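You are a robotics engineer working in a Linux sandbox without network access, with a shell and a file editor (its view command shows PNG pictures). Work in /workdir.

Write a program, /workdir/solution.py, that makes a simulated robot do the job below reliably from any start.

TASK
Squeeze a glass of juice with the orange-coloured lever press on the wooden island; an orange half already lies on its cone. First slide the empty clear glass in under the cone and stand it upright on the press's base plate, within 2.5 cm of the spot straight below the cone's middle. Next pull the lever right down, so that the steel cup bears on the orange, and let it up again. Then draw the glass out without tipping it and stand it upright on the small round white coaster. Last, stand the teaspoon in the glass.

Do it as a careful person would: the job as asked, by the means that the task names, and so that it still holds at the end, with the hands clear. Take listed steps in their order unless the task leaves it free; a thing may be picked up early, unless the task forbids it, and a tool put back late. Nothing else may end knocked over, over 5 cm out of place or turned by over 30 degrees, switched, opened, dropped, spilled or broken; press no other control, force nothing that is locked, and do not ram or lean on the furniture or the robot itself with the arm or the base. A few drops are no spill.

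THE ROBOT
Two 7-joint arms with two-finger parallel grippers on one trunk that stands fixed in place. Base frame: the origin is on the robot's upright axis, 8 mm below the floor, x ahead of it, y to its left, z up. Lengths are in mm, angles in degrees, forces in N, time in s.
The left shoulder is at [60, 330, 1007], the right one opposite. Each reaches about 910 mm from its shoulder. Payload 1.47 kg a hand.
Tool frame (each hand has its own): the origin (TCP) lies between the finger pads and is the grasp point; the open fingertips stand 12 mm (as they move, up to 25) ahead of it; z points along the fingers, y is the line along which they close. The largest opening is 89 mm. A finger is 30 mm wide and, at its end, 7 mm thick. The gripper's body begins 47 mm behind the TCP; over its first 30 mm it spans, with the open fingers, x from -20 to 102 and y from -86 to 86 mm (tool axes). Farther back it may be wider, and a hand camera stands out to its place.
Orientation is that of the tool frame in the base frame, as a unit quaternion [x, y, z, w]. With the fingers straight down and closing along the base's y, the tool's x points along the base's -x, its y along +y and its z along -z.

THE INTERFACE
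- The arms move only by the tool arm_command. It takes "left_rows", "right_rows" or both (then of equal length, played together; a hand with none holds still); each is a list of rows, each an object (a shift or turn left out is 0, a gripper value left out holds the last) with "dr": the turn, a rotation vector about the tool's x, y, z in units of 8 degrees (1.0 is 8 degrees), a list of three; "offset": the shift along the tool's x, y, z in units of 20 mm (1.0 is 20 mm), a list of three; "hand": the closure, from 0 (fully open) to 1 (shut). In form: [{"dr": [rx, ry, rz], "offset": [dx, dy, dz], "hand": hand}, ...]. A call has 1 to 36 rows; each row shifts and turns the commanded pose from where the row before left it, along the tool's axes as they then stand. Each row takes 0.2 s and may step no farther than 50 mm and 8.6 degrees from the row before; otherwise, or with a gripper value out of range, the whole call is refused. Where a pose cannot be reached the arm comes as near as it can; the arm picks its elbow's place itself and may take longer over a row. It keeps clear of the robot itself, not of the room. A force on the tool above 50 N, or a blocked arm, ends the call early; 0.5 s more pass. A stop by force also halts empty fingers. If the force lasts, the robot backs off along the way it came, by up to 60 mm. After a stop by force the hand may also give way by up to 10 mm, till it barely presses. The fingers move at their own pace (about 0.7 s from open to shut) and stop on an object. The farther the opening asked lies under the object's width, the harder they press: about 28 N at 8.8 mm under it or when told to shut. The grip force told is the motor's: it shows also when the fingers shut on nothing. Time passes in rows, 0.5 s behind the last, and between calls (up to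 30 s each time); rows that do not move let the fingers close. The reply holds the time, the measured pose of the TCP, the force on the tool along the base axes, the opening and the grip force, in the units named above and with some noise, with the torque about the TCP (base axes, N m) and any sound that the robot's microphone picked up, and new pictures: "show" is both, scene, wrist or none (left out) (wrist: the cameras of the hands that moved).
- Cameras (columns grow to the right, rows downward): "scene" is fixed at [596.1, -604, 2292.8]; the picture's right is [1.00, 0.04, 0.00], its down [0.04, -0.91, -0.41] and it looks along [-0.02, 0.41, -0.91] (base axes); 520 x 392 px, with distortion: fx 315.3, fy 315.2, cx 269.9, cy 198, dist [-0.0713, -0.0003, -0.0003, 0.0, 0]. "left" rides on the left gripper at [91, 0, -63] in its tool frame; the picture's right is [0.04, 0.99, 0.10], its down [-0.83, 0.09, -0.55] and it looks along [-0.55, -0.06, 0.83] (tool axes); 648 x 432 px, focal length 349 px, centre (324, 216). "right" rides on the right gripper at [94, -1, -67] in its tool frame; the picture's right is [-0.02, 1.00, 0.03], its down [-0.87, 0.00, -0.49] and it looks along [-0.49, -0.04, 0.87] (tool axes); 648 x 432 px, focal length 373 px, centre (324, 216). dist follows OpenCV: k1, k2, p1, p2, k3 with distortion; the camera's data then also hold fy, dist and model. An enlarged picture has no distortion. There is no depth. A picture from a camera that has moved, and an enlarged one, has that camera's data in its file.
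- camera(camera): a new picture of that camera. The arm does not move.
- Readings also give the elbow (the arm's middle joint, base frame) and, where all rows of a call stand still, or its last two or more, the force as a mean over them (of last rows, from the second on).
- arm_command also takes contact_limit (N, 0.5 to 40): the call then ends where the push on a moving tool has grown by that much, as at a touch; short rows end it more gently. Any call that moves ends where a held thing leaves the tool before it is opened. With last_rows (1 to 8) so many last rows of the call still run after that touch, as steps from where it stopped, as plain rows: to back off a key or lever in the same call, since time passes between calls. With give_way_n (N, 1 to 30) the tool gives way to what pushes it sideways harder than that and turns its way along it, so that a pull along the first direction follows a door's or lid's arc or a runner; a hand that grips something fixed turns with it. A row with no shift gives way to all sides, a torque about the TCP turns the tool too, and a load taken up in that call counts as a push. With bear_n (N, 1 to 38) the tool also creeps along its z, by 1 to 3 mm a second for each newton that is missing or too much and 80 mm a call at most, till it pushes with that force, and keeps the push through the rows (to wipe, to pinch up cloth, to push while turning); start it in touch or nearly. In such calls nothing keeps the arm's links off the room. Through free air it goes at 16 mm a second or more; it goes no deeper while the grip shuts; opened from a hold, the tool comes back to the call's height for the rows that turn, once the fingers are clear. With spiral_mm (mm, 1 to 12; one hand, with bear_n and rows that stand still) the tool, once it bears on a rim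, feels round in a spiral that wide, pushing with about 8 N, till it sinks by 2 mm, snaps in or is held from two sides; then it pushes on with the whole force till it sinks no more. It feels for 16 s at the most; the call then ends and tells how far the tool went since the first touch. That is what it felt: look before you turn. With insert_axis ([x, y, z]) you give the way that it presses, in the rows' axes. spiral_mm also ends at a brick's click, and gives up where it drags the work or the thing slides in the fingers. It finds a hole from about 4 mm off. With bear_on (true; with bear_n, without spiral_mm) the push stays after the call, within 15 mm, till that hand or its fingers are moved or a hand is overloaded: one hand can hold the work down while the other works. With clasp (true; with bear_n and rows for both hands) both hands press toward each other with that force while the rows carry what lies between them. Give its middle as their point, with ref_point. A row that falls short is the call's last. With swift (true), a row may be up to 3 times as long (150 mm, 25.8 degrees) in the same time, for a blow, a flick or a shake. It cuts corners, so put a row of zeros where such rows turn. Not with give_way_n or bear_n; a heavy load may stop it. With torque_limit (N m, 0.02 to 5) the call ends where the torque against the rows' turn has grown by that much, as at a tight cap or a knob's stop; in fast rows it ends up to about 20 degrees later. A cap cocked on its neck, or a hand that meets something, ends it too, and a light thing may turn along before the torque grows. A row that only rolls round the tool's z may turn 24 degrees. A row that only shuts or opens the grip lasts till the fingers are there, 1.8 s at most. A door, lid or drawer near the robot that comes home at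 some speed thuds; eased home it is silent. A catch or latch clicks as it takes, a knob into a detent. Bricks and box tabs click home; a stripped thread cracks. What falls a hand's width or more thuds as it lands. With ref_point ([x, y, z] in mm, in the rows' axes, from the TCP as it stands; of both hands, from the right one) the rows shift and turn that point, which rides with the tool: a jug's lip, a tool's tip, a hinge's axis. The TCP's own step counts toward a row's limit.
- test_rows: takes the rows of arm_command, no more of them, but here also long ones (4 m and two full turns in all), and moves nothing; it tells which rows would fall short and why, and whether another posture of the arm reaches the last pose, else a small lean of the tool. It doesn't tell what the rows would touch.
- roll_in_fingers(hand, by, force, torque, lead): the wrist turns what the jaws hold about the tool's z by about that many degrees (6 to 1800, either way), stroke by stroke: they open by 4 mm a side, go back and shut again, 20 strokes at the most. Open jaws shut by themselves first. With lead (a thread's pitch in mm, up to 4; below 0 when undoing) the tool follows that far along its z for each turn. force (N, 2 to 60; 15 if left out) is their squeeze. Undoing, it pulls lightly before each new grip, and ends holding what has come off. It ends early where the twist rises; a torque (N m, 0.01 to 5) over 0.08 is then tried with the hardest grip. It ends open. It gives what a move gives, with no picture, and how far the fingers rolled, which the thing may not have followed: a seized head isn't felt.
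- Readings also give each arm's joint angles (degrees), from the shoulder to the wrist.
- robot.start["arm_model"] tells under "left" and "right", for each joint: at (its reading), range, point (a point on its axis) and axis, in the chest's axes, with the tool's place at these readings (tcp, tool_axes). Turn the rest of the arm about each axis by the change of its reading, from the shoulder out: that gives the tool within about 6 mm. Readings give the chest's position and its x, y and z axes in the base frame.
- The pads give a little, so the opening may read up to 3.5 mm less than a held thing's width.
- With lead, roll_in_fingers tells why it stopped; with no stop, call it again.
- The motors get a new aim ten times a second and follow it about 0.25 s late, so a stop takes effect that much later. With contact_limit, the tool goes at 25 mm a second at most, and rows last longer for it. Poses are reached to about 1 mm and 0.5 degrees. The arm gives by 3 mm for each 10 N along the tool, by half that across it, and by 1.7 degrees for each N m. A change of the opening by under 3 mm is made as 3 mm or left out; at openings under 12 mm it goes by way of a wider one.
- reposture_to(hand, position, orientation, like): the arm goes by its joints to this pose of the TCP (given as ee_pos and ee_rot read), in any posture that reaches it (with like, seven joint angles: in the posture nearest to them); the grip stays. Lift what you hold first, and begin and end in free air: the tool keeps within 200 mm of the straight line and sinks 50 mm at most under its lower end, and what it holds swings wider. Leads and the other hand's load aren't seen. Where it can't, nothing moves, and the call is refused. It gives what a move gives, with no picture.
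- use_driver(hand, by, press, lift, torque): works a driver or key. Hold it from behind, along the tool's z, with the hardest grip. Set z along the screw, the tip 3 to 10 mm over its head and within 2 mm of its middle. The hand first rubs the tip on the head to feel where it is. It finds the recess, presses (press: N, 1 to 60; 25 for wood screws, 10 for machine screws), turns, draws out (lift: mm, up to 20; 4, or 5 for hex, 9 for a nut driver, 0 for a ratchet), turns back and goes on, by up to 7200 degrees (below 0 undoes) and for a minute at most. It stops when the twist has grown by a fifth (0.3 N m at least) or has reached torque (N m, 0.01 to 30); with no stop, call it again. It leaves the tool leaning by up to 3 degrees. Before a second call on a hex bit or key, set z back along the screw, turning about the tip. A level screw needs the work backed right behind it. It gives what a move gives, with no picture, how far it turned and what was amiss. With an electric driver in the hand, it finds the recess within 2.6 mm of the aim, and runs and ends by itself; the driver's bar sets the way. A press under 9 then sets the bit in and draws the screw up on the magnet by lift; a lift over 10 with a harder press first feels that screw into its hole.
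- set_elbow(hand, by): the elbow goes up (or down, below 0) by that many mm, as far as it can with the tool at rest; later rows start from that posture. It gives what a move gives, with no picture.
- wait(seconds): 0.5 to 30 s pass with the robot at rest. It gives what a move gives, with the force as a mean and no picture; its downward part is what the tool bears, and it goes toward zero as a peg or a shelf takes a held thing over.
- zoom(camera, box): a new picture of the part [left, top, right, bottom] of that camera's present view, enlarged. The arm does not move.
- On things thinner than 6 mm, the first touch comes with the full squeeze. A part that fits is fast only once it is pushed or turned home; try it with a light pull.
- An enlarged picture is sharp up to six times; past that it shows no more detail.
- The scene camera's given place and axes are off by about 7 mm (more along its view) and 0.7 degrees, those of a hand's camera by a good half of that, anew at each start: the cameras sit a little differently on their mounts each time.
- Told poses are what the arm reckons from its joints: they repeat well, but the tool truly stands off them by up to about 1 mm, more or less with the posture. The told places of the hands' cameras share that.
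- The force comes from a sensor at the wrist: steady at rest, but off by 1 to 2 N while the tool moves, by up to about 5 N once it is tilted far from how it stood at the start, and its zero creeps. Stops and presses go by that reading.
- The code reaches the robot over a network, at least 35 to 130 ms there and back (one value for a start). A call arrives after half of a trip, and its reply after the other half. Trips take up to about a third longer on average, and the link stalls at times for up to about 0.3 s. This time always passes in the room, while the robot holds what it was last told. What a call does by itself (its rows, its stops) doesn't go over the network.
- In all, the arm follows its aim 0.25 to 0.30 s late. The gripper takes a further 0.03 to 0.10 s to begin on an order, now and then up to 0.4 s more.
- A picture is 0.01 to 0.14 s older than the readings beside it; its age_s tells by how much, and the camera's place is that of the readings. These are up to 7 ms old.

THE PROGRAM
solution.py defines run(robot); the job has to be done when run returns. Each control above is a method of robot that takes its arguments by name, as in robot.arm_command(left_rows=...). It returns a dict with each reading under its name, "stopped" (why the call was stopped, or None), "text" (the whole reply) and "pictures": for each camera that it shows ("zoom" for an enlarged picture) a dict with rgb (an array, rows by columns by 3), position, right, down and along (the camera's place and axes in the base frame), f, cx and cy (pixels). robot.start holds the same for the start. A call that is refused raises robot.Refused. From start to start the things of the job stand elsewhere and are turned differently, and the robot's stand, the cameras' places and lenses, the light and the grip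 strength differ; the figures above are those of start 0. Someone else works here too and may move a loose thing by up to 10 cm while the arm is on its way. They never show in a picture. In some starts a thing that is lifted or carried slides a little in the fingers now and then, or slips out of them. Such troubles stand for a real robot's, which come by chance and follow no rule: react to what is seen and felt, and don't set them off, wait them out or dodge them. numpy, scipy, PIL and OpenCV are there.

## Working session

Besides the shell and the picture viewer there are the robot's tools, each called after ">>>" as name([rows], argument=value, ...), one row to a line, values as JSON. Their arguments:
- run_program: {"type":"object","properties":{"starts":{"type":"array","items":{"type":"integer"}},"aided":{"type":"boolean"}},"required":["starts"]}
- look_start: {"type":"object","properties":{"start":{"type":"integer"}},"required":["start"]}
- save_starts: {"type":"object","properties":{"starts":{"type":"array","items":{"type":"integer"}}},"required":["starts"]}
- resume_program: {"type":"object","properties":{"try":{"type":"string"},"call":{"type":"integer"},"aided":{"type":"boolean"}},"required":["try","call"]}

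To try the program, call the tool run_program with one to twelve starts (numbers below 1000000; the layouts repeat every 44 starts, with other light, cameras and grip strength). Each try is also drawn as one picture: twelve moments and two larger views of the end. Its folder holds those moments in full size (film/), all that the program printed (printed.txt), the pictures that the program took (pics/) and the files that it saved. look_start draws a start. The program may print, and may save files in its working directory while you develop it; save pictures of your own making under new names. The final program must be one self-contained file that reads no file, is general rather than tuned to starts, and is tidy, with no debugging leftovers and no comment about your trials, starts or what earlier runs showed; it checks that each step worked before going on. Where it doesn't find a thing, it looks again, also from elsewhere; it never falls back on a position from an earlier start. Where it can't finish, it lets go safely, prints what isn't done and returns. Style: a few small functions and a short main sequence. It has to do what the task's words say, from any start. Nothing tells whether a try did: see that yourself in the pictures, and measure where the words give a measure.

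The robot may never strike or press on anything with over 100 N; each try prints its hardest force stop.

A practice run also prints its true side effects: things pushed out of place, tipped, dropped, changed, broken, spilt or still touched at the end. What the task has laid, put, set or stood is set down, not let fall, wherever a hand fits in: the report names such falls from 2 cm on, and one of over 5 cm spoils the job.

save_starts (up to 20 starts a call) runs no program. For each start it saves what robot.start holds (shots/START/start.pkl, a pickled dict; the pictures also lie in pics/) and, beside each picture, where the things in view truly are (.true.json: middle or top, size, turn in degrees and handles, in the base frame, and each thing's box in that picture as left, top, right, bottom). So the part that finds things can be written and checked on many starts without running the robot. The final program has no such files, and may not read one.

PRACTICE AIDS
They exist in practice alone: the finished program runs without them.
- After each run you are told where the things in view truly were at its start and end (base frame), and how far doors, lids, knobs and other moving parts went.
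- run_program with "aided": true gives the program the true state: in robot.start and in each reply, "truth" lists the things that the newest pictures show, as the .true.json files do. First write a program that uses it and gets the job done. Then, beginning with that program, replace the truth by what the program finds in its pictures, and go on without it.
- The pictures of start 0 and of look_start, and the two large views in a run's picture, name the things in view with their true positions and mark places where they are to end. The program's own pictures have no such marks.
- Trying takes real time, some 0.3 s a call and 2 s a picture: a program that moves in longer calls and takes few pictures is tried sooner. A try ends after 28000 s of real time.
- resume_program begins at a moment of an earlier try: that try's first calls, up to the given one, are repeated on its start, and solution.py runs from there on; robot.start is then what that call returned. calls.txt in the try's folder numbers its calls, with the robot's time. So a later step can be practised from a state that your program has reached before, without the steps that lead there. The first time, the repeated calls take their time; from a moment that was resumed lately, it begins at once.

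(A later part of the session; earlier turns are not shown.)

>>> run_program(starts=[200,201,202,203,204,205,206,207,208,209,210,211])

```text
start 200: the program ran to its end; ended at 368 s after 278 calls; force stops 0; side effects: none; picture: runs/054_start200/film.png
truly, at the start (base frame, mm): juice glass middle [343.0, -162.0, 948.0], turned 87.0 degrees; citrus press cup stand top [515.0, 74.0, 923.0], turned 148.0 degrees; citrus press lever middle [588.0, 131.0, 1419.0], turned to -0.0 degrees (shut 0.0, open 85.0); coaster middle [540.0, -210.0, 908.0], turned -53.0 degrees; teaspoon middle [524.0, -423.0, 908.0], turned 7.0 degrees; juice glass top [343.0, -162.0, 914.0], turned 87.0 degrees; citrus press cup middle [518.0, 80.0, 1198.0], slid to 0.0 (shut 0.0, open 78.0); orange half middle [515.0, 74.0, 1095.0], turned 78.0 degrees; citrus press middle [526.0, 91.0, 1093.0], turned -32.0 degrees; rice beaker middle [644.0, -262.0, 955.0], turned 80.0 degrees
truly, at the end (base frame, mm): juice glass middle [542.0, -208.0, 954.0], turned 33.0 degrees; citrus press lever middle [588.0, 131.0, 1419.0], turned to -0.0 degrees (shut 0.0, open 85.0); coaster middle [540.0, -210.0, 908.0], turned -53.0 degrees; teaspoon middle [552.0, -214.0, 972.0], turned 149.0 degrees; juice glass top [542.0, -208.0, 920.0], turned 33.0 degrees
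truly, parts that move: citrus press lever turns from 0 (shut) to 85 (open) degrees: -0 at the start, -0 to 85 on the way, -0 at the end; citrus press cup slides from 0 (shut) to 78 (open) mm: 0 at the start, 0 to 77 on the way, 0 at the end; salad spinner crank turns from 0 (shut) to 360 (open) degrees: -0 at the start, -0 to -0 on the way, -0 at the end; spice drawer slides from 0 (shut) to 360 (open) mm: 0 at the start, 0 to 0 on the way, 0 at the end; kitchen scale tare button slides from 0 (shut) to 2 (open) mm: -0 at the start, -0 to -0 on the way, -0 at the end; cutlery drawer slides from 0 (shut) to 360 (open) mm: 0 at the start, 0 to 0 on the way, 0 at the end; utensil drawer slides from 0 (shut) to 360 (open) mm: 0 at the start, 0 to 0 on the way, 0 at the end
The job is done.

start 201: the program ran to its end; ended at 379 s after 274 calls; force stops 0; side effects: none; picture: runs/054_start201/film.png
truly, at the start (base frame, mm): juice glass middle [415.0, 68.0, 936.0], turned -17.0 degrees; citrus press cup stand top [586.0, 274.0, 911.0], turned 175.0 degrees; citrus press lever middle [626.0, 358.0, 1407.0], turned to -0.0 degrees (shut 0.0, open 85.0); coaster middle [607.0, -15.0, 896.0], turned -170.0 degrees; teaspoon middle [397.0, -178.0, 896.0], turned -86.0 degrees; juice glass top [415.0, 68.0, 902.0], turned -17.0 degrees; citrus press cup middle [587.0, 280.0, 1186.0], slid to 0.0 (shut 0.0, open 78.0); orange half middle [586.0, 274.0, 1083.0], turned 105.0 degrees; citrus press middle [588.0, 294.0, 1081.0], turned -5.0 degrees
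truly, at the end (base frame, mm): juice glass middle [609.0, -16.0, 942.0], turned -104.0 degrees; citrus press cup stand top [586.0, 274.0, 911.0], turned 175.0 degrees; citrus press lever middle [626.0, 358.0, 1407.0], turned to -0.0 degrees (shut 0.0, open 85.0); coaster middle [607.0, -15.0, 896.0], turned -170.0 degrees; teaspoon middle [619.0, -11.0, 961.0], turned -155.0 degrees; juice glass top [609.0, -16.0, 908.0], turned -104.0 degrees
truly, parts that move: citrus press lever turns from 0 (shut) to 85 (open) degrees: -0 at the start, -0 to 85 on the way, -0 at the end; citrus press cup slides from 0 (shut) to 78 (open) mm: 0 at the start, 0 to 77 on the way, 0 at the end; cutlery drawer slides from 0 (shut) to 360 (open) mm: 0 at the start, 0 to 0 on the way, 0 at the end; utensil drawer slides from 0 (shut) to 360 (open) mm: 0 at the start, 0 to 0 on the way, 0 at the end; spice drawer slides from 0 (shut) to 360 (open) mm: 41.7 at the start, 41.7 to 41.7 on the way, 41.7 at the end
The job is done.

start 202: the program ran to its end; ended at 464 s after 337 calls; force stops 0; side effects: none; picture: runs/054_start202/film.png
truly, at the start (base frame, mm): juice glass middle [607.0, -247.0, 951.0], turned -71.0 degrees; citrus press cup stand top [743.0, 229.0, 926.0], turned 167.0 degrees; citrus press lever middle [794.0, 306.0, 1421.0], turned to -0.0 degrees (shut 0.0, open 85.0); coaster middle [813.0, -95.0, 911.0], turned 167.0 degrees; teaspoon middle [706.0, -346.0, 911.0], turned -54.0 degrees; juice glass top [607.0, -247.0, 916.0], turned -71.0 degrees; citrus press cup middle [744.0, 235.0, 1201.0], slid to 0.0 (shut 0.0, open 78.0); orange half middle [743.0, 229.0, 1098.0], turned 97.0 degrees
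truly, at the end (base frame, mm): juice glass middle [811.0, -94.0, 957.0], turned -123.0 degrees; citrus press lever middle [794.0, 306.0, 1421.0], turned to -0.0 degrees (shut 0.0, open 85.0); coaster middle [813.0, -95.0, 911.0], turned 167.0 degrees; teaspoon middle [817.0, -84.0, 975.0], turned -124.0 degrees; juice glass top [811.0, -94.0, 922.0], turned -123.0 degrees
truly, parts that move: citrus press lever turns from 0 (shut) to 85 (open) degrees: -0 at the start, -0 to 85 on the way, -0 at the end; citrus press cup slides from 0 (shut) to 78 (open) mm: 0 at the start, 0 to 77 on the way, 0 at the end; cutlery drawer slides from 0 (shut) to 360 (open) mm: 55.5 at the start, 55.5 to 55.5 on the way, 55.5 at the end; utensil drawer slides from 0 (shut) to 360 (open) mm: 65.9 at the start, 65.9 to 65.9 on the way, 65.9 at the end; kitchen scale tare button slides from 0 (shut) to 2 (open) mm: -0 at the start, -0 to -0 on the way, -0 at the end; spice drawer slides from 0 (shut) to 360 (open) mm: 0 at the start, 0 to 0 on the way, 0 at the end; baking drawer slides from 0 (shut) to 360 (open) mm: 0 at the start, 0 to 0 on the way, 0 at the end
Trouble: the glass has slid in the fingers
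Trouble: the right arm stopped: stopped in row 7 (right hand): the held thing left the tool; the commanded pose is now the measured one
The job is done.

start 203: the program ran to its end; ended at 494 s after 345 calls; force stops 0; side effects: none; picture: runs/054_start203/film.png
truly, at the start (base frame, mm): juice glass middle [719.0, 63.0, 939.0], turned -106.0 degrees; citrus press cup stand top [757.0, 414.0, 915.0], turned 179.0 degrees; citrus press lever middle [791.0, 500.0, 1411.0], turned to -0.0 degrees (shut 0.0, open 85.0); coaster middle [881.0, -99.0, 900.0], turned 74.0 degrees; teaspoon middle [849.0, 51.0, 900.0], turned 100.0 degrees; juice glass top [719.0, 63.0, 906.0], turned -106.0 degrees; citrus press cup middle [757.0, 420.0, 1190.0], slid to 0.0 (shut 0.0, open 78.0)
truly, at the end (base frame, mm): juice glass middle [888.0, -99.0, 945.0], turned -162.0 degrees; citrus press lever middle [791.0, 500.0, 1411.0], turned to -0.0 degrees (shut 0.0, open 85.0); coaster middle [881.0, -99.0, 900.0], turned 74.0 degrees; teaspoon middle [900.0, -103.0, 963.0], turned 159.0 degrees; juice glass top [888.0, -99.0, 911.0], turned -162.0 degrees
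truly, parts that move: citrus press lever turns from 0 (shut) to 85 (open) degrees: -0 at the start, -0 to 85 on the way, -0 at the end; citrus press cup slides from 0 (shut) to 78 (open) mm: 0 at the start, 0 to 77 on the way, 0 at the end; cutlery drawer slides from 0 (shut) to 360 (open) mm: 0 at the start, 0 to 0 on the way, 0 at the end; utensil drawer slides from 0 (shut) to 360 (open) mm: 0 at the start, 0 to 0 on the way, 0 at the end; kitchen scale tare button slides from 0 (shut) to 2 (open) mm: -0 at the start, -0 to -0 on the way, -0 at the end; spice drawer slides from 0 (shut) to 360 (open) mm: 0 at the start, 0 to 0 on the way, 0 at the end; baking drawer slides from 0 (shut) to 360 (open) mm: 0 at the start, 0 to 0 on the way, 0 at the end
The job is done.

start 204: the program ran to its end; ended at 409 s after 300 calls; force stops 0; side effects: none; picture: runs/054_start204/film.png
truly, at the start (base frame, mm): juice glass middle [602.0, 48.0, 936.0], turned -93.0 degrees; citrus press cup stand top [649.0, 398.0, 910.0], turned 178.0 degrees; citrus press lever middle [683.0, 484.0, 1406.0], turned to -0.0 degrees (shut 0.0, open 85.0); coaster middle [732.0, -41.0, 895.0], turned -130.0 degrees; teaspoon middle [450.0, -122.0, 895.0], turned 145.0 degrees; juice glass top [602.0, 48.0, 901.0], turned -93.0 degrees; citrus press cup middle [649.0, 404.0, 1185.0], slid to 0.0 (shut 0.0, open 78.0); orange half middle [649.0, 398.0, 1082.0], turned 108.0 degrees; citrus press middle [649.0, 418.0, 1079.0], turned -2.0 degrees
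truly, at the end (base frame, mm): juice glass middle [734.0, -39.0, 942.0], turned -132.0 degrees; citrus press cup stand top [649.0, 398.0, 910.0], turned 178.0 degrees; citrus press lever middle [683.0, 484.0, 1406.0], turned to -0.0 degrees (shut 0.0, open 85.0); coaster middle [732.0, -41.0, 895.0], turned -130.0 degrees; teaspoon middle [742.0, -49.0, 961.0], turned 134.0 degrees; juice glass top [734.0, -39.0, 906.0], turned -132.0 degrees
truly, parts that move: citrus press lever turns from 0 (shut) to 85 (open) degrees: -0 at the start, -0 to 85 on the way, -0 at the end; citrus press cup slides from 0 (shut) to 78 (open) mm: 0 at the start, 0 to 77 on the way, 0 at the end; cutlery drawer slides from 0 (shut) to 360 (open) mm: 0 at the start, 0 to 0 on the way, 0 at the end; kitchen scale tare button slides from 0 (shut) to 2 (open) mm: -0 at the start, -0 to -0 on the way, -0 at the end
Trouble: the glass has slid in the fingers
The job is done.

start 205: the program ran to its end; ended at 438 s after 321 calls; force stops 0; side effects: none; picture: runs/054_start205/film.png
truly, at the start (base frame, mm): juice glass middle [633.0, -200.0, 946.0], turned 176.0 degrees; citrus press cup stand top [721.0, 185.0, 921.0], turned 166.0 degrees; citrus press lever middle [774.0, 261.0, 1417.0], turned to -0.0 degrees (shut 0.0, open 85.0); coaster middle [721.0, -397.0, 906.0], turned 28.0 degrees; teaspoon middle [835.0, -223.0, 906.0], turned 112.0 degrees; juice glass top [633.0, -200.0, 912.0], turned 176.0 degrees; citrus press cup middle [723.0, 191.0, 1196.0], slid to 0.0 (shut 0.0, open 78.0); orange half middle [721.0, 185.0, 1093.0], turned 96.0 degrees
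truly, at the end (base frame, mm): juice glass middle [721.0, -396.0, 951.0], turned 172.0 degrees; citrus press lever middle [774.0, 261.0, 1417.0], turned to -0.0 degrees (shut 0.0, open 85.0); coaster middle [721.0, -397.0, 906.0], turned 28.0 degrees; teaspoon middle [727.0, -413.0, 973.0], turned 111.0 degrees; juice glass top [721.0, -396.0, 917.0], turned 172.0 degrees
truly, parts that move: citrus press lever turns from 0 (shut) to 85 (open) degrees: -0 at the start, -0 to 85 on the way, -0 at the end; citrus press cup slides from 0 (shut) to 78 (open) mm: 0 at the start, 0 to 77 on the way, 0 at the end; cutlery drawer slides from 0 (shut) to 360 (open) mm: 65.1 at the start, 65.1 to 65.1 on the way, 65.1 at the end; spice drawer slides from 0 (shut) to 360 (open) mm: 0 at the start, 0 to 0 on the way, 0 at the end; baking drawer slides from 0 (shut) to 360 (open) mm: 0 at the start, 0 to 0 on the way, 0 at the end; utensil drawer slides from 0 (shut) to 360 (open) mm: 0 at the start, 0 to 0 on the way, 0 at the end; kitchen scale tare button slides from 0 (shut) to 2 (open) mm: -0 at the start, -0 to -0 on the way, -0 at the end
The job is done.

start 206: the program ran to its end; ended at 399 s after 299 calls; force stops 0; side effects: none; picture: runs/054_start206/film.png
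truly, at the start (base frame, mm): juice glass middle [562.0, -163.0, 952.0], turned 110.0 degrees; citrus press cup stand top [720.0, 173.0, 927.0], turned 174.0 degrees; citrus press lever middle [761.0, 256.0, 1423.0], turned to -0.0 degrees (shut 0.0, open 85.0); coaster middle [668.0, -370.0, 912.0], turned -5.0 degrees; teaspoon middle [661.0, -193.0, 912.0], turned -105.0 degrees; juice glass top [562.0, -163.0, 918.0], turned 110.0 degrees; citrus press cup middle [721.0, 179.0, 1202.0], slid to 0.0 (shut 0.0, open 78.0); orange half middle [720.0, 173.0, 1099.0], turned 104.0 degrees
truly, at the end (base frame, mm): juice glass middle [669.0, -367.0, 958.0], turned 68.0 degrees; citrus press lever middle [761.0, 256.0, 1423.0], turned to -0.0 degrees (shut 0.0, open 85.0); coaster middle [668.0, -370.0, 912.0], turned -5.0 degrees; teaspoon middle [675.0, -357.0, 976.0], turned -127.0 degrees; juice glass top [669.0, -367.0, 924.0], turned 68.0 degrees
truly, parts that move: citrus press lever turns from 0 (shut) to 85 (open) degrees: -0 at the start, -0 to 85 on the way, -0 at the end; citrus press cup slides from 0 (shut) to 78 (open) mm: 0 at the start, 0 to 77 on the way, 0 at the end; cutlery drawer slides from 0 (shut) to 360 (open) mm: 59 at the start, 59 to 59 on the way, 59 at the end; utensil drawer slides from 0 (shut) to 360 (open) mm: 0 at the start, 0 to 0 on the way, 0 at the end; kitchen scale tare button slides from 0 (shut) to 2 (open) mm: -0 at the start, -0 to -0 on the way, -0 at the end; wrap drawer slides from 0 (shut) to 360 (open) mm: 0 at the start, 0 to 0 on the way, 0 at the end; spice drawer slides from 0 (shut) to 360 (open) mm: 29 at the start, 29 to 29 on the way, 29 at the end; baking drawer slides from 0 (shut) to 360 (open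) mm: 71.7 at the start, 71.7 to 71.7 on the way, 71.7 at the end
The job is done.

start 207: the program ran to its end; ended at 420 s after 295 calls; force stops 0; side effects: none; picture: runs/054_start207/film.png
truly, at the start (base frame, mm): juice glass middle [402.0, -75.0, 936.0], turned -157.0 degrees; citrus press cup stand top [459.0, 416.0, 909.0], turned 148.0 degrees; citrus press lever middle [533.0, 473.0, 1405.0], turned to -0.0 degrees (shut 0.0, open 85.0); coaster middle [662.0, -100.0, 894.0], turned 121.0 degrees; teaspoon middle [462.0, -218.0, 895.0], turned -140.0 degrees; juice glass top [402.0, -75.0, 900.0], turned -157.0 degrees; citrus press cup middle [463.0, 421.0, 1184.0], slid to 0.0 (shut 0.0, open 78.0); orange half middle [459.0, 416.0, 1081.0], turned 78.0 degrees; citrus press middle [470.0, 433.0, 1079.0], turned -32.0 degrees
truly, at the end (base frame, mm): juice glass middle [660.0, -98.0, 942.0], turned 139.0 degrees; citrus press cup stand top [459.0, 416.0, 909.0], turned 148.0 degrees; citrus press lever middle [533.0, 473.0, 1405.0], turned to -0.0 degrees (shut 0.0, open 85.0); coaster middle [662.0, -100.0, 894.0], turned 121.0 degrees; teaspoon middle [674.0, -111.0, 965.0], turned 136.0 degrees; juice glass top [660.0, -98.0, 906.0], turned 139.0 degrees
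truly, parts that move: citrus press lever turns from 0 (shut) to 85 (open) degrees: -0 at the start, -0 to 85 on the way, -0 at the end; citrus press cup slides from 0 (shut) to 78 (open) mm: 0 at the start, 0 to 77 on the way, 0 at the end; cutlery drawer slides from 0 (shut) to 360 (open) mm: 0 at the start, 0 to 0 on the way, 0 at the end; kitchen scale tare button slides from 0 (shut) to 2 (open) mm: -0 at the start, -0 to -0 on the way, -0 at the end; utensil drawer slides from 0 (shut) to 360 (open) mm: 0 at the start, 0 to 0 on the way, 0 at the end; spice drawer slides from 0 (shut) to 360 (open) mm: 0 at the start, 0 to 0 on the way, 0 at the end
The job is done.

start 208: the program ran to its end; ended at 369 s after 274 calls; force stops 0; side effects: none; picture: runs/054_start208/film.png
truly, at the start (base frame, mm): juice glass middle [357.0, -512.0, 947.0], turned 58.0 degrees; citrus press cup stand top [733.0, -391.0, 920.0], turned 117.0 degrees; citrus press lever middle [825.0, -380.0, 1416.0], turned to -0.0 degrees (shut 0.0, open 85.0); coaster middle [509.0, -480.0, 905.0], turned 164.0 degrees; teaspoon middle [381.0, -747.0, 905.0], turned -126.0 degrees; juice glass top [357.0, -512.0, 911.0], turned 58.0 degrees; citrus press cup middle [739.0, -388.0, 1195.0], slid to 0.0 (shut 0.0, open 78.0); orange half middle [733.0, -391.0, 1092.0], turned 47.0 degrees
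truly, at the end (base frame, mm): juice glass middle [511.0, -481.0, 953.0], turned 47.0 degrees; citrus press cup stand top [733.0, -391.0, 920.0], turned 117.0 degrees; citrus press lever middle [825.0, -381.0, 1416.0], turned to -0.0 degrees (shut 0.0, open 85.0); coaster middle [509.0, -480.0, 905.0], turned 164.0 degrees; teaspoon middle [509.0, -481.0, 979.0], turned 34.0 degrees; juice glass top [511.0, -481.0, 917.0], turned 47.0 degrees
truly, parts that move: citrus press lever turns from 0 (shut) to 85 (open) degrees: -0 at the start, -0 to 85 on the way, -0 at the end; citrus press cup slides from 0 (shut) to 78 (open) mm: 0 at the start, 0 to 77 on the way, 0 at the end; kitchen scale tare button slides from 0 (shut) to 2 (open) mm: -0 at the start, -0 to -0 on the way, -0 at the end; utensil drawer slides from 0 (shut) to 360 (open) mm: 0 at the start, 0 to 0 on the way, 0 at the end; spice drawer slides from 0 (shut) to 360 (open) mm: 36.7 at the start, 36.7 to 36.7 on the way, 36.7 at the end
The job is done.

start 209: the program ran to its end; ended at 423 s after 304 calls; force stops 0; side effects: none; picture: runs/054_start209/film.png
truly, at the start (base frame, mm): juice glass middle [645.0, -94.0, 949.0], turned 23.0 degrees; citrus press cup stand top [685.0, 161.0, 925.0], turned 144.0 degrees; citrus press lever middle [762.0, 212.0, 1421.0], turned to -0.0 degrees (shut 0.0, open 85.0); coaster middle [615.0, -378.0, 910.0], turned -38.0 degrees; teaspoon middle [771.0, -385.0, 910.0], turned -141.0 degrees; juice glass top [645.0, -94.0, 915.0], turned 23.0 degrees; citrus press cup middle [689.0, 166.0, 1200.0], slid to 0.0 (shut 0.0, open 78.0); orange half middle [685.0, 161.0, 1097.0], turned 74.0 degrees
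truly, at the end (base frame, mm): juice glass middle [620.0, -378.0, 955.0], turned -30.0 degrees; citrus press cup stand top [685.0, 161.0, 925.0], turned 144.0 degrees; citrus press lever middle [762.0, 212.0, 1421.0], turned to -0.0 degrees (shut 0.0, open 85.0); coaster middle [615.0, -378.0, 910.0], turned -38.0 degrees; teaspoon middle [610.0, -391.0, 977.0], turned 52.0 degrees; juice glass top [620.0, -378.0, 921.0], turned -30.0 degrees
truly, parts that move: citrus press lever turns from 0 (shut) to 85 (open) degrees: -0 at the start, -0 to 85 on the way, -0 at the end; citrus press cup slides from 0 (shut) to 78 (open) mm: 0 at the start, 0 to 77 on the way, 0 at the end; cutlery drawer slides from 0 (shut) to 360 (open) mm: 0 at the start, 0 to 0 on the way, 0 at the end; spice drawer slides from 0 (shut) to 360 (open) mm: 0 at the start, 0 to 0 on the way, 0 at the end; baking drawer slides from 0 (shut) to 360 (open) mm: 50.4 at the start, 50.4 to 50.4 on the way, 50.4 at the end; kitchen scale tare button slides from 0 (shut) to 2 (open) mm: -0 at the start, -0 to -0 on the way, -0 at the end; utensil drawer slides from 0 (shut) to 360 (open) mm: 0 at the start, 0 to 0 on the way, 0 at the end
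The job is done.

start 210: the program ran to its end; ended at 367 s after 290 calls; force stops 0; side effects: none; picture: runs/054_start210/film.png
truly, at the start (base frame, mm): juice glass middle [381.0, -42.0, 949.0], turned 111.0 degrees; citrus press cup stand top [527.0, 255.0, 923.0], turned 157.0 degrees; citrus press lever middle [590.0, 322.0, 1419.0], turned to -0.0 degrees (shut 0.0, open 85.0); coaster middle [409.0, -267.0, 908.0], turned 62.0 degrees; teaspoon middle [560.0, -403.0, 908.0], turned -111.0 degrees; juice glass top [381.0, -42.0, 914.0], turned 111.0 degrees; citrus press cup middle [529.0, 260.0, 1198.0], slid to 0.0 (shut 0.0, open 78.0); orange half middle [527.0, 255.0, 1095.0], turned 87.0 degrees; citrus press middle [535.0, 273.0, 1093.0], turned -23.0 degrees
truly, at the end (base frame, mm): juice glass middle [406.0, -266.0, 955.0], turned 83.0 degrees; citrus press cup stand top [527.0, 255.0, 923.0], turned 157.0 degrees; citrus press lever middle [590.0, 322.0, 1419.0], turned to -0.0 degrees (shut 0.0, open 85.0); coaster middle [409.0, -267.0, 908.0], turned 62.0 degrees; teaspoon middle [410.0, -254.0, 973.0], turned -109.0 degrees; juice glass top [406.0, -266.0, 920.0], turned 83.0 degrees
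truly, parts that move: citrus press lever turns from 0 (shut) to 85 (open) degrees: -0 at the start, -0 to 85 on the way, -0 at the end; citrus press cup slides from 0 (shut) to 78 (open) mm: 0 at the start, 0 to 77 on the way, 0 at the end; cutlery drawer slides from 0 (shut) to 360 (open) mm: 0 at the start, 0 to 0 on the way, 0 at the end; utensil drawer slides from 0 (shut) to 360 (open) mm: 0 at the start, 0 to 0 on the way, 0 at the end; kitchen scale tare button slides from 0 (shut) to 2 (open) mm: -0 at the start, -0 to -0 on the way, -0 at the end; spice drawer slides from 0 (shut) to 360 (open) mm: 51.8 at the start, 51.8 to 51.8 on the way, 51.8 at the end
The job is done.

start 211: the program ran to its end; ended at 546 s after 395 calls; force stops 0; side effects: none; picture: runs/054_start211/film.png
truly, at the start (base frame, mm): juice glass middle [556.0, 112.0, 935.0], turned 30.0 degrees; citrus press cup stand top [437.0, 405.0, 910.0], turned -174.0 degrees; citrus press lever middle [459.0, 495.0, 1406.0], turned to -0.0 degrees (shut 0.0, open 85.0); coaster middle [591.0, 239.0, 895.0], turned -144.0 degrees; teaspoon middle [814.0, -210.0, 895.0], turned -120.0 degrees; juice glass top [556.0, 112.0, 901.0], turned 30.0 degrees; citrus press cup middle [436.0, 411.0, 1185.0], slid to 0.0 (shut 0.0, open 78.0); orange half middle [437.0, 405.0, 1082.0], turned 116.0 degrees; citrus press middle [435.0, 425.0, 1080.0], turned 6.0 degrees
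truly, at the end (base frame, mm): juice glass middle [589.0, 242.0, 940.0], turned 42.0 degrees; citrus press cup stand top [437.0, 405.0, 910.0], turned -174.0 degrees; citrus press lever middle [459.0, 495.0, 1406.0], turned to -0.0 degrees (shut 0.0, open 85.0); coaster middle [591.0, 239.0, 895.0], turned -144.0 degrees; teaspoon middle [604.0, 253.0, 963.0], turned -140.0 degrees; juice glass top [589.0, 242.0, 906.0], turned 42.0 degrees
truly, parts that move: citrus press lever turns from 0 (shut) to 85 (open) degrees: -0 at the start, -0 to 85 on the way, -0 at the end; citrus press cup slides from 0 (shut) to 78 (open) mm: 0 at the start, 0 to 77 on the way, 0 at the end; cutlery drawer slides from 0 (shut) to 360 (open) mm: 0 at the start, 0 to 0 on the way, 0 at the end; spice drawer slides from 0 (shut) to 360 (open) mm: 0 at the start, 0 to 0 on the way, 0 at the end; utensil drawer slides from 0 (shut) to 360 (open) mm: 0 at the start, 0 to 0 on the way, 0 at the end; wrap drawer slides from 0 (shut) to 360 (open) mm: 42.5 at the start, 42.5 to 42.5 on the way, 42.5 at the end; baking drawer slides from 0 (shut) to 360 (open) mm: 0 at the start, 0 to 0 on the way, 0 at the end
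Trouble: the left arm stopped: stopped in row 11 (left hand): the held thing left the tool; the commanded pose is now the measured one
The job is done.
```

```bash
cd /workdir && export OMP_NUM_THREADS=1 && echo "{200:(515,74,923),201:(586,274,911),202:(743,229,926),203:(757,414,915),204:(649,398,910),205:(721,185,921),206:(720,173,927),207:(459,416,909),208:(733,-391,920),209:(685,161,925),210:(527,255,923),211:(437,405,910)}" > spots.txt && cat check.py && python3 check.py 054; cmp solution.py bak/solution_final_054.py && echo same; python3 -m py_compile solution.py && echo ok
```

```text
exec(open('/workdir/dev/data.py').read())
note=lambda *a:0
run=sys.argv[1]; tl=[]; ends=[]
for d in sorted(glob.glob(f'/workdir/runs/{run}_start*')):
    s=int(d.split('start')[-1]); out=[]; last=None
    t={x['name']:x for f in glob.glob(f'/workdir/shots/{s}/pics/*.true.json') for x in (lambda j:j if isinstance(j,list) else j['things'])(json.load(open(f)))} if 0 else None
    p=np.array(eval(open('/workdir/spots.txt').read())[s],float)
    fs=sorted(glob.glob(d+'/pics/*.png'),key=lambda f:int(os.path.basename(f).split('_')[0]))
    for f in fs:
        if 'left' in f or 'right' in f:
            pic=load(f)
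            if 95<apart(pic.eye,p)<230 and pic.eye[2]<p[2]+260:
                g=best_sighting(pic,GLASS,p,40.0)
                if g and pic.eye[2]>p[2]+190: out.append(f"{os.path.basename(f).split('_')[0]}:{apart(g.place,p):.1f}({g.score:.2f})"); last=pic
    print(s,*out)
    im=crop(last,p+50*UP,110,210).copy() if last else np.zeros((210,210,3)); cv2.putText(im,str(s),(4,16),0,0.5,(255,255,255)); tl.append(im)
    im=np.array(Image.open(fs[-1]).convert('RGB')); h,w=im.shape[:2]; im=cv2.resize(im[int(h*.22):int(h*.78),int(w*.25):int(w*.75)],(210,210),interpolation=cv2.INTER_AREA); tl.append(im)
sheet(tl,6,'/workdir/pics/m_check.png')
200 133:0.6(0.48) 233:1.3(0.47)
201 132:10.3(0.61) 225:6.4(0.49)
202 269:11.4(0.45)
203 130:9.4(0.60) 221:11.4(0.53)
204 128:9.5(0.40) 223:9.0(0.52)
205 132:11.8(0.55) 235:10.5(0.47)
206 135:10.6(0.45) 238:9.9(0.36)
207 148:5.8(0.62) 233:4.9(0.62)
208 144:14.5(0.49) 233:14.4(0.50)
209 124:13.9(0.59) 218:12.5(0.57)
210 128:4.7(0.48) 226:1.1(0.45)
211 146:10.8(0.56) 242:11.2(0.58)
same
ok
```

View /workdir/pics/m_check.png

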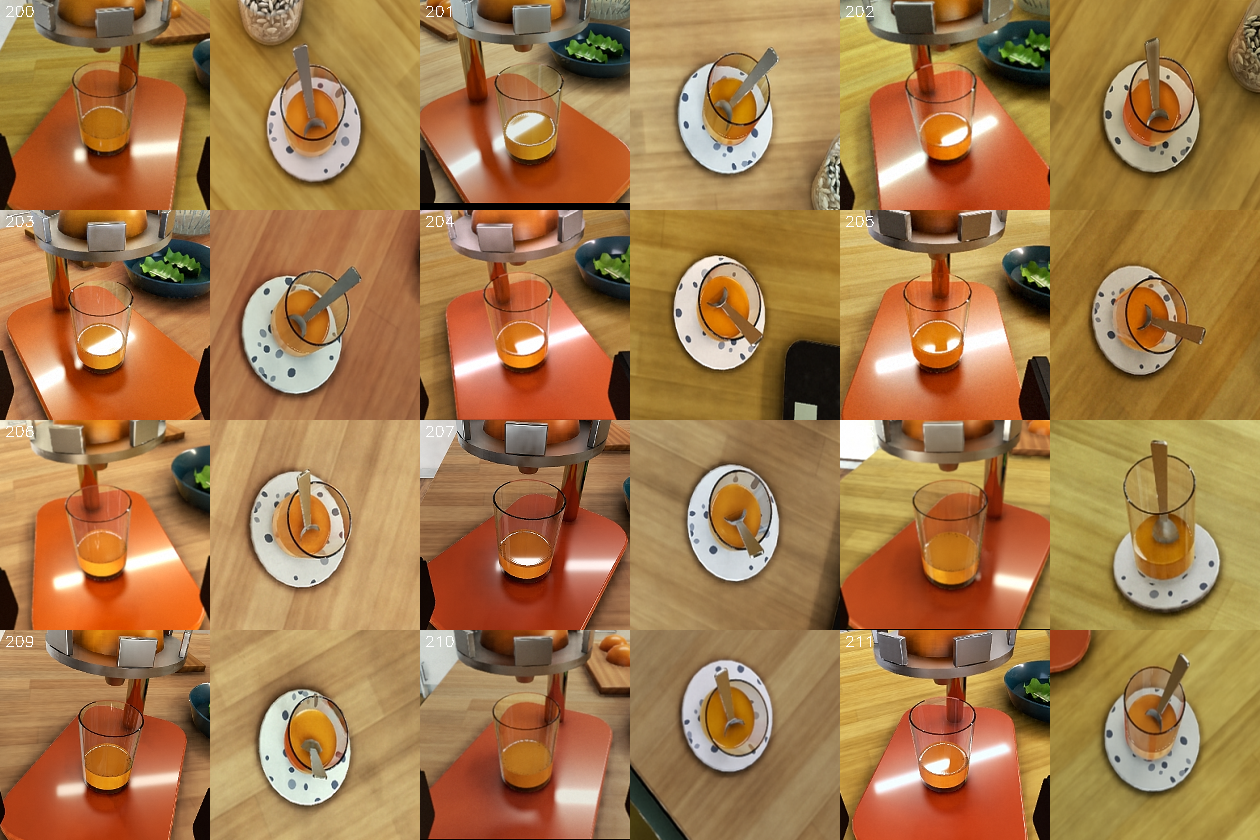

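```bash
cd /workdir && for d in runs/054_start*; do echo "== $d"; cat $d/printed.txt | head -20; done; grep -n "truth\|open(\|pickle" solution.py | head; tail -60 solution.py
```

```text
== runs/054_start200
The job is done.
== runs/054_start201
The job is done.
== runs/054_start202
Trouble: the glass has slid in the fingers
Trouble: the right arm stopped: stopped in row 7 (right hand): the held thing left the tool; the commanded pose is now the measured one
The job is done.
== runs/054_start203
The job is done.
== runs/054_start204
Trouble: the glass has slid in the fingers
The job is done.
== runs/054_start205
The job is done.
== runs/054_start206
The job is done.
== runs/054_start207
The job is done.
== runs/054_start208
The job is done.
== runs/054_start209
The job is done.
== runs/054_start210
The job is done.
== runs/054_start211
Trouble: the left arm stopped: stopped in row 11 (left hand): the held thing left the tool; the commanded pose is now the measured one
The job is done.
1258:        def in_the_open(places):
    if not move:
        return fetch_spoon(cell)
    move.arm.go(*move.way, step=48)
    try:
        close_in(move, see_spoon, "near")
        pinch_spoon(move)
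        cell.spoon_taken = True
        bring_spoon(cell, move)
    except Trouble:
        if move.arm.opening < SPOON_WIDTHS[0]:
            cell.spoon[:2, 3] = move.arm.pose[:2, 3]
        lay_spoon_down(move, "take")
        raise
    move.arm.open_to(30)
    cell.spoon_in_glass = True
    move.go("back", "clear", step=15)


def remaining(cell):
    """The steps that are still to do, each with the words for it."""
    def glass_at(place):
        return cell.glass is not None and apart(cell.glass, place) < 17

    looks = 3 * ("table" not in cell.measured) + 6 * cell.hemmed_in
    if cell.blind_spot is not None and len(cell.second_looks) < looks and not cell.spoon_in_glass:
        yield look_at_blind_spot, "looking round the table"
    if "table" not in cell.measured:
        yield touch_table, "feeling the table's height"
    if not cell.squeezed:
        if "press" not in cell.measured:
            yield measure_press, "measuring the press's place"
        if cell.press is None or not glass_at(cell.spot):
            yield put_glass_under_cone, "standing the glass under the cone"
        yield squeeze, "squeezing the orange"
    if "coaster" not in cell.measured:
        yield measure_coaster, "measuring the coaster's place"
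    if not cell.squeezed or not glass_at(cell.coaster):
        yield put_glass_on_coaster, "standing the glass on the coaster"
    if not cell.spoon_in_glass:
        yield lay_spoon_flat if cell.spoon_on_edge else put_spoon_in_glass, "standing the spoon in the glass"


def run(robot):
    cell, troubles = Cell(robot), []
    for _ in range(ATTEMPTS):
        try:
            cell.survey()
            step, _ = next(remaining(cell), (None, None))
            if step is None:
                print("The job is done.")
                return
            step(cell)
            troubles.clear()
        except (Trouble, robot.Refused) as trouble:
            print("Trouble:", trouble)
            troubles.append(str(trouble))
            if troubles.count(troubles[-1]) > RETRIES:
                break
    cell.park()
    print("Not done:", ", ".join(words for _, words in remaining(cell)))
```

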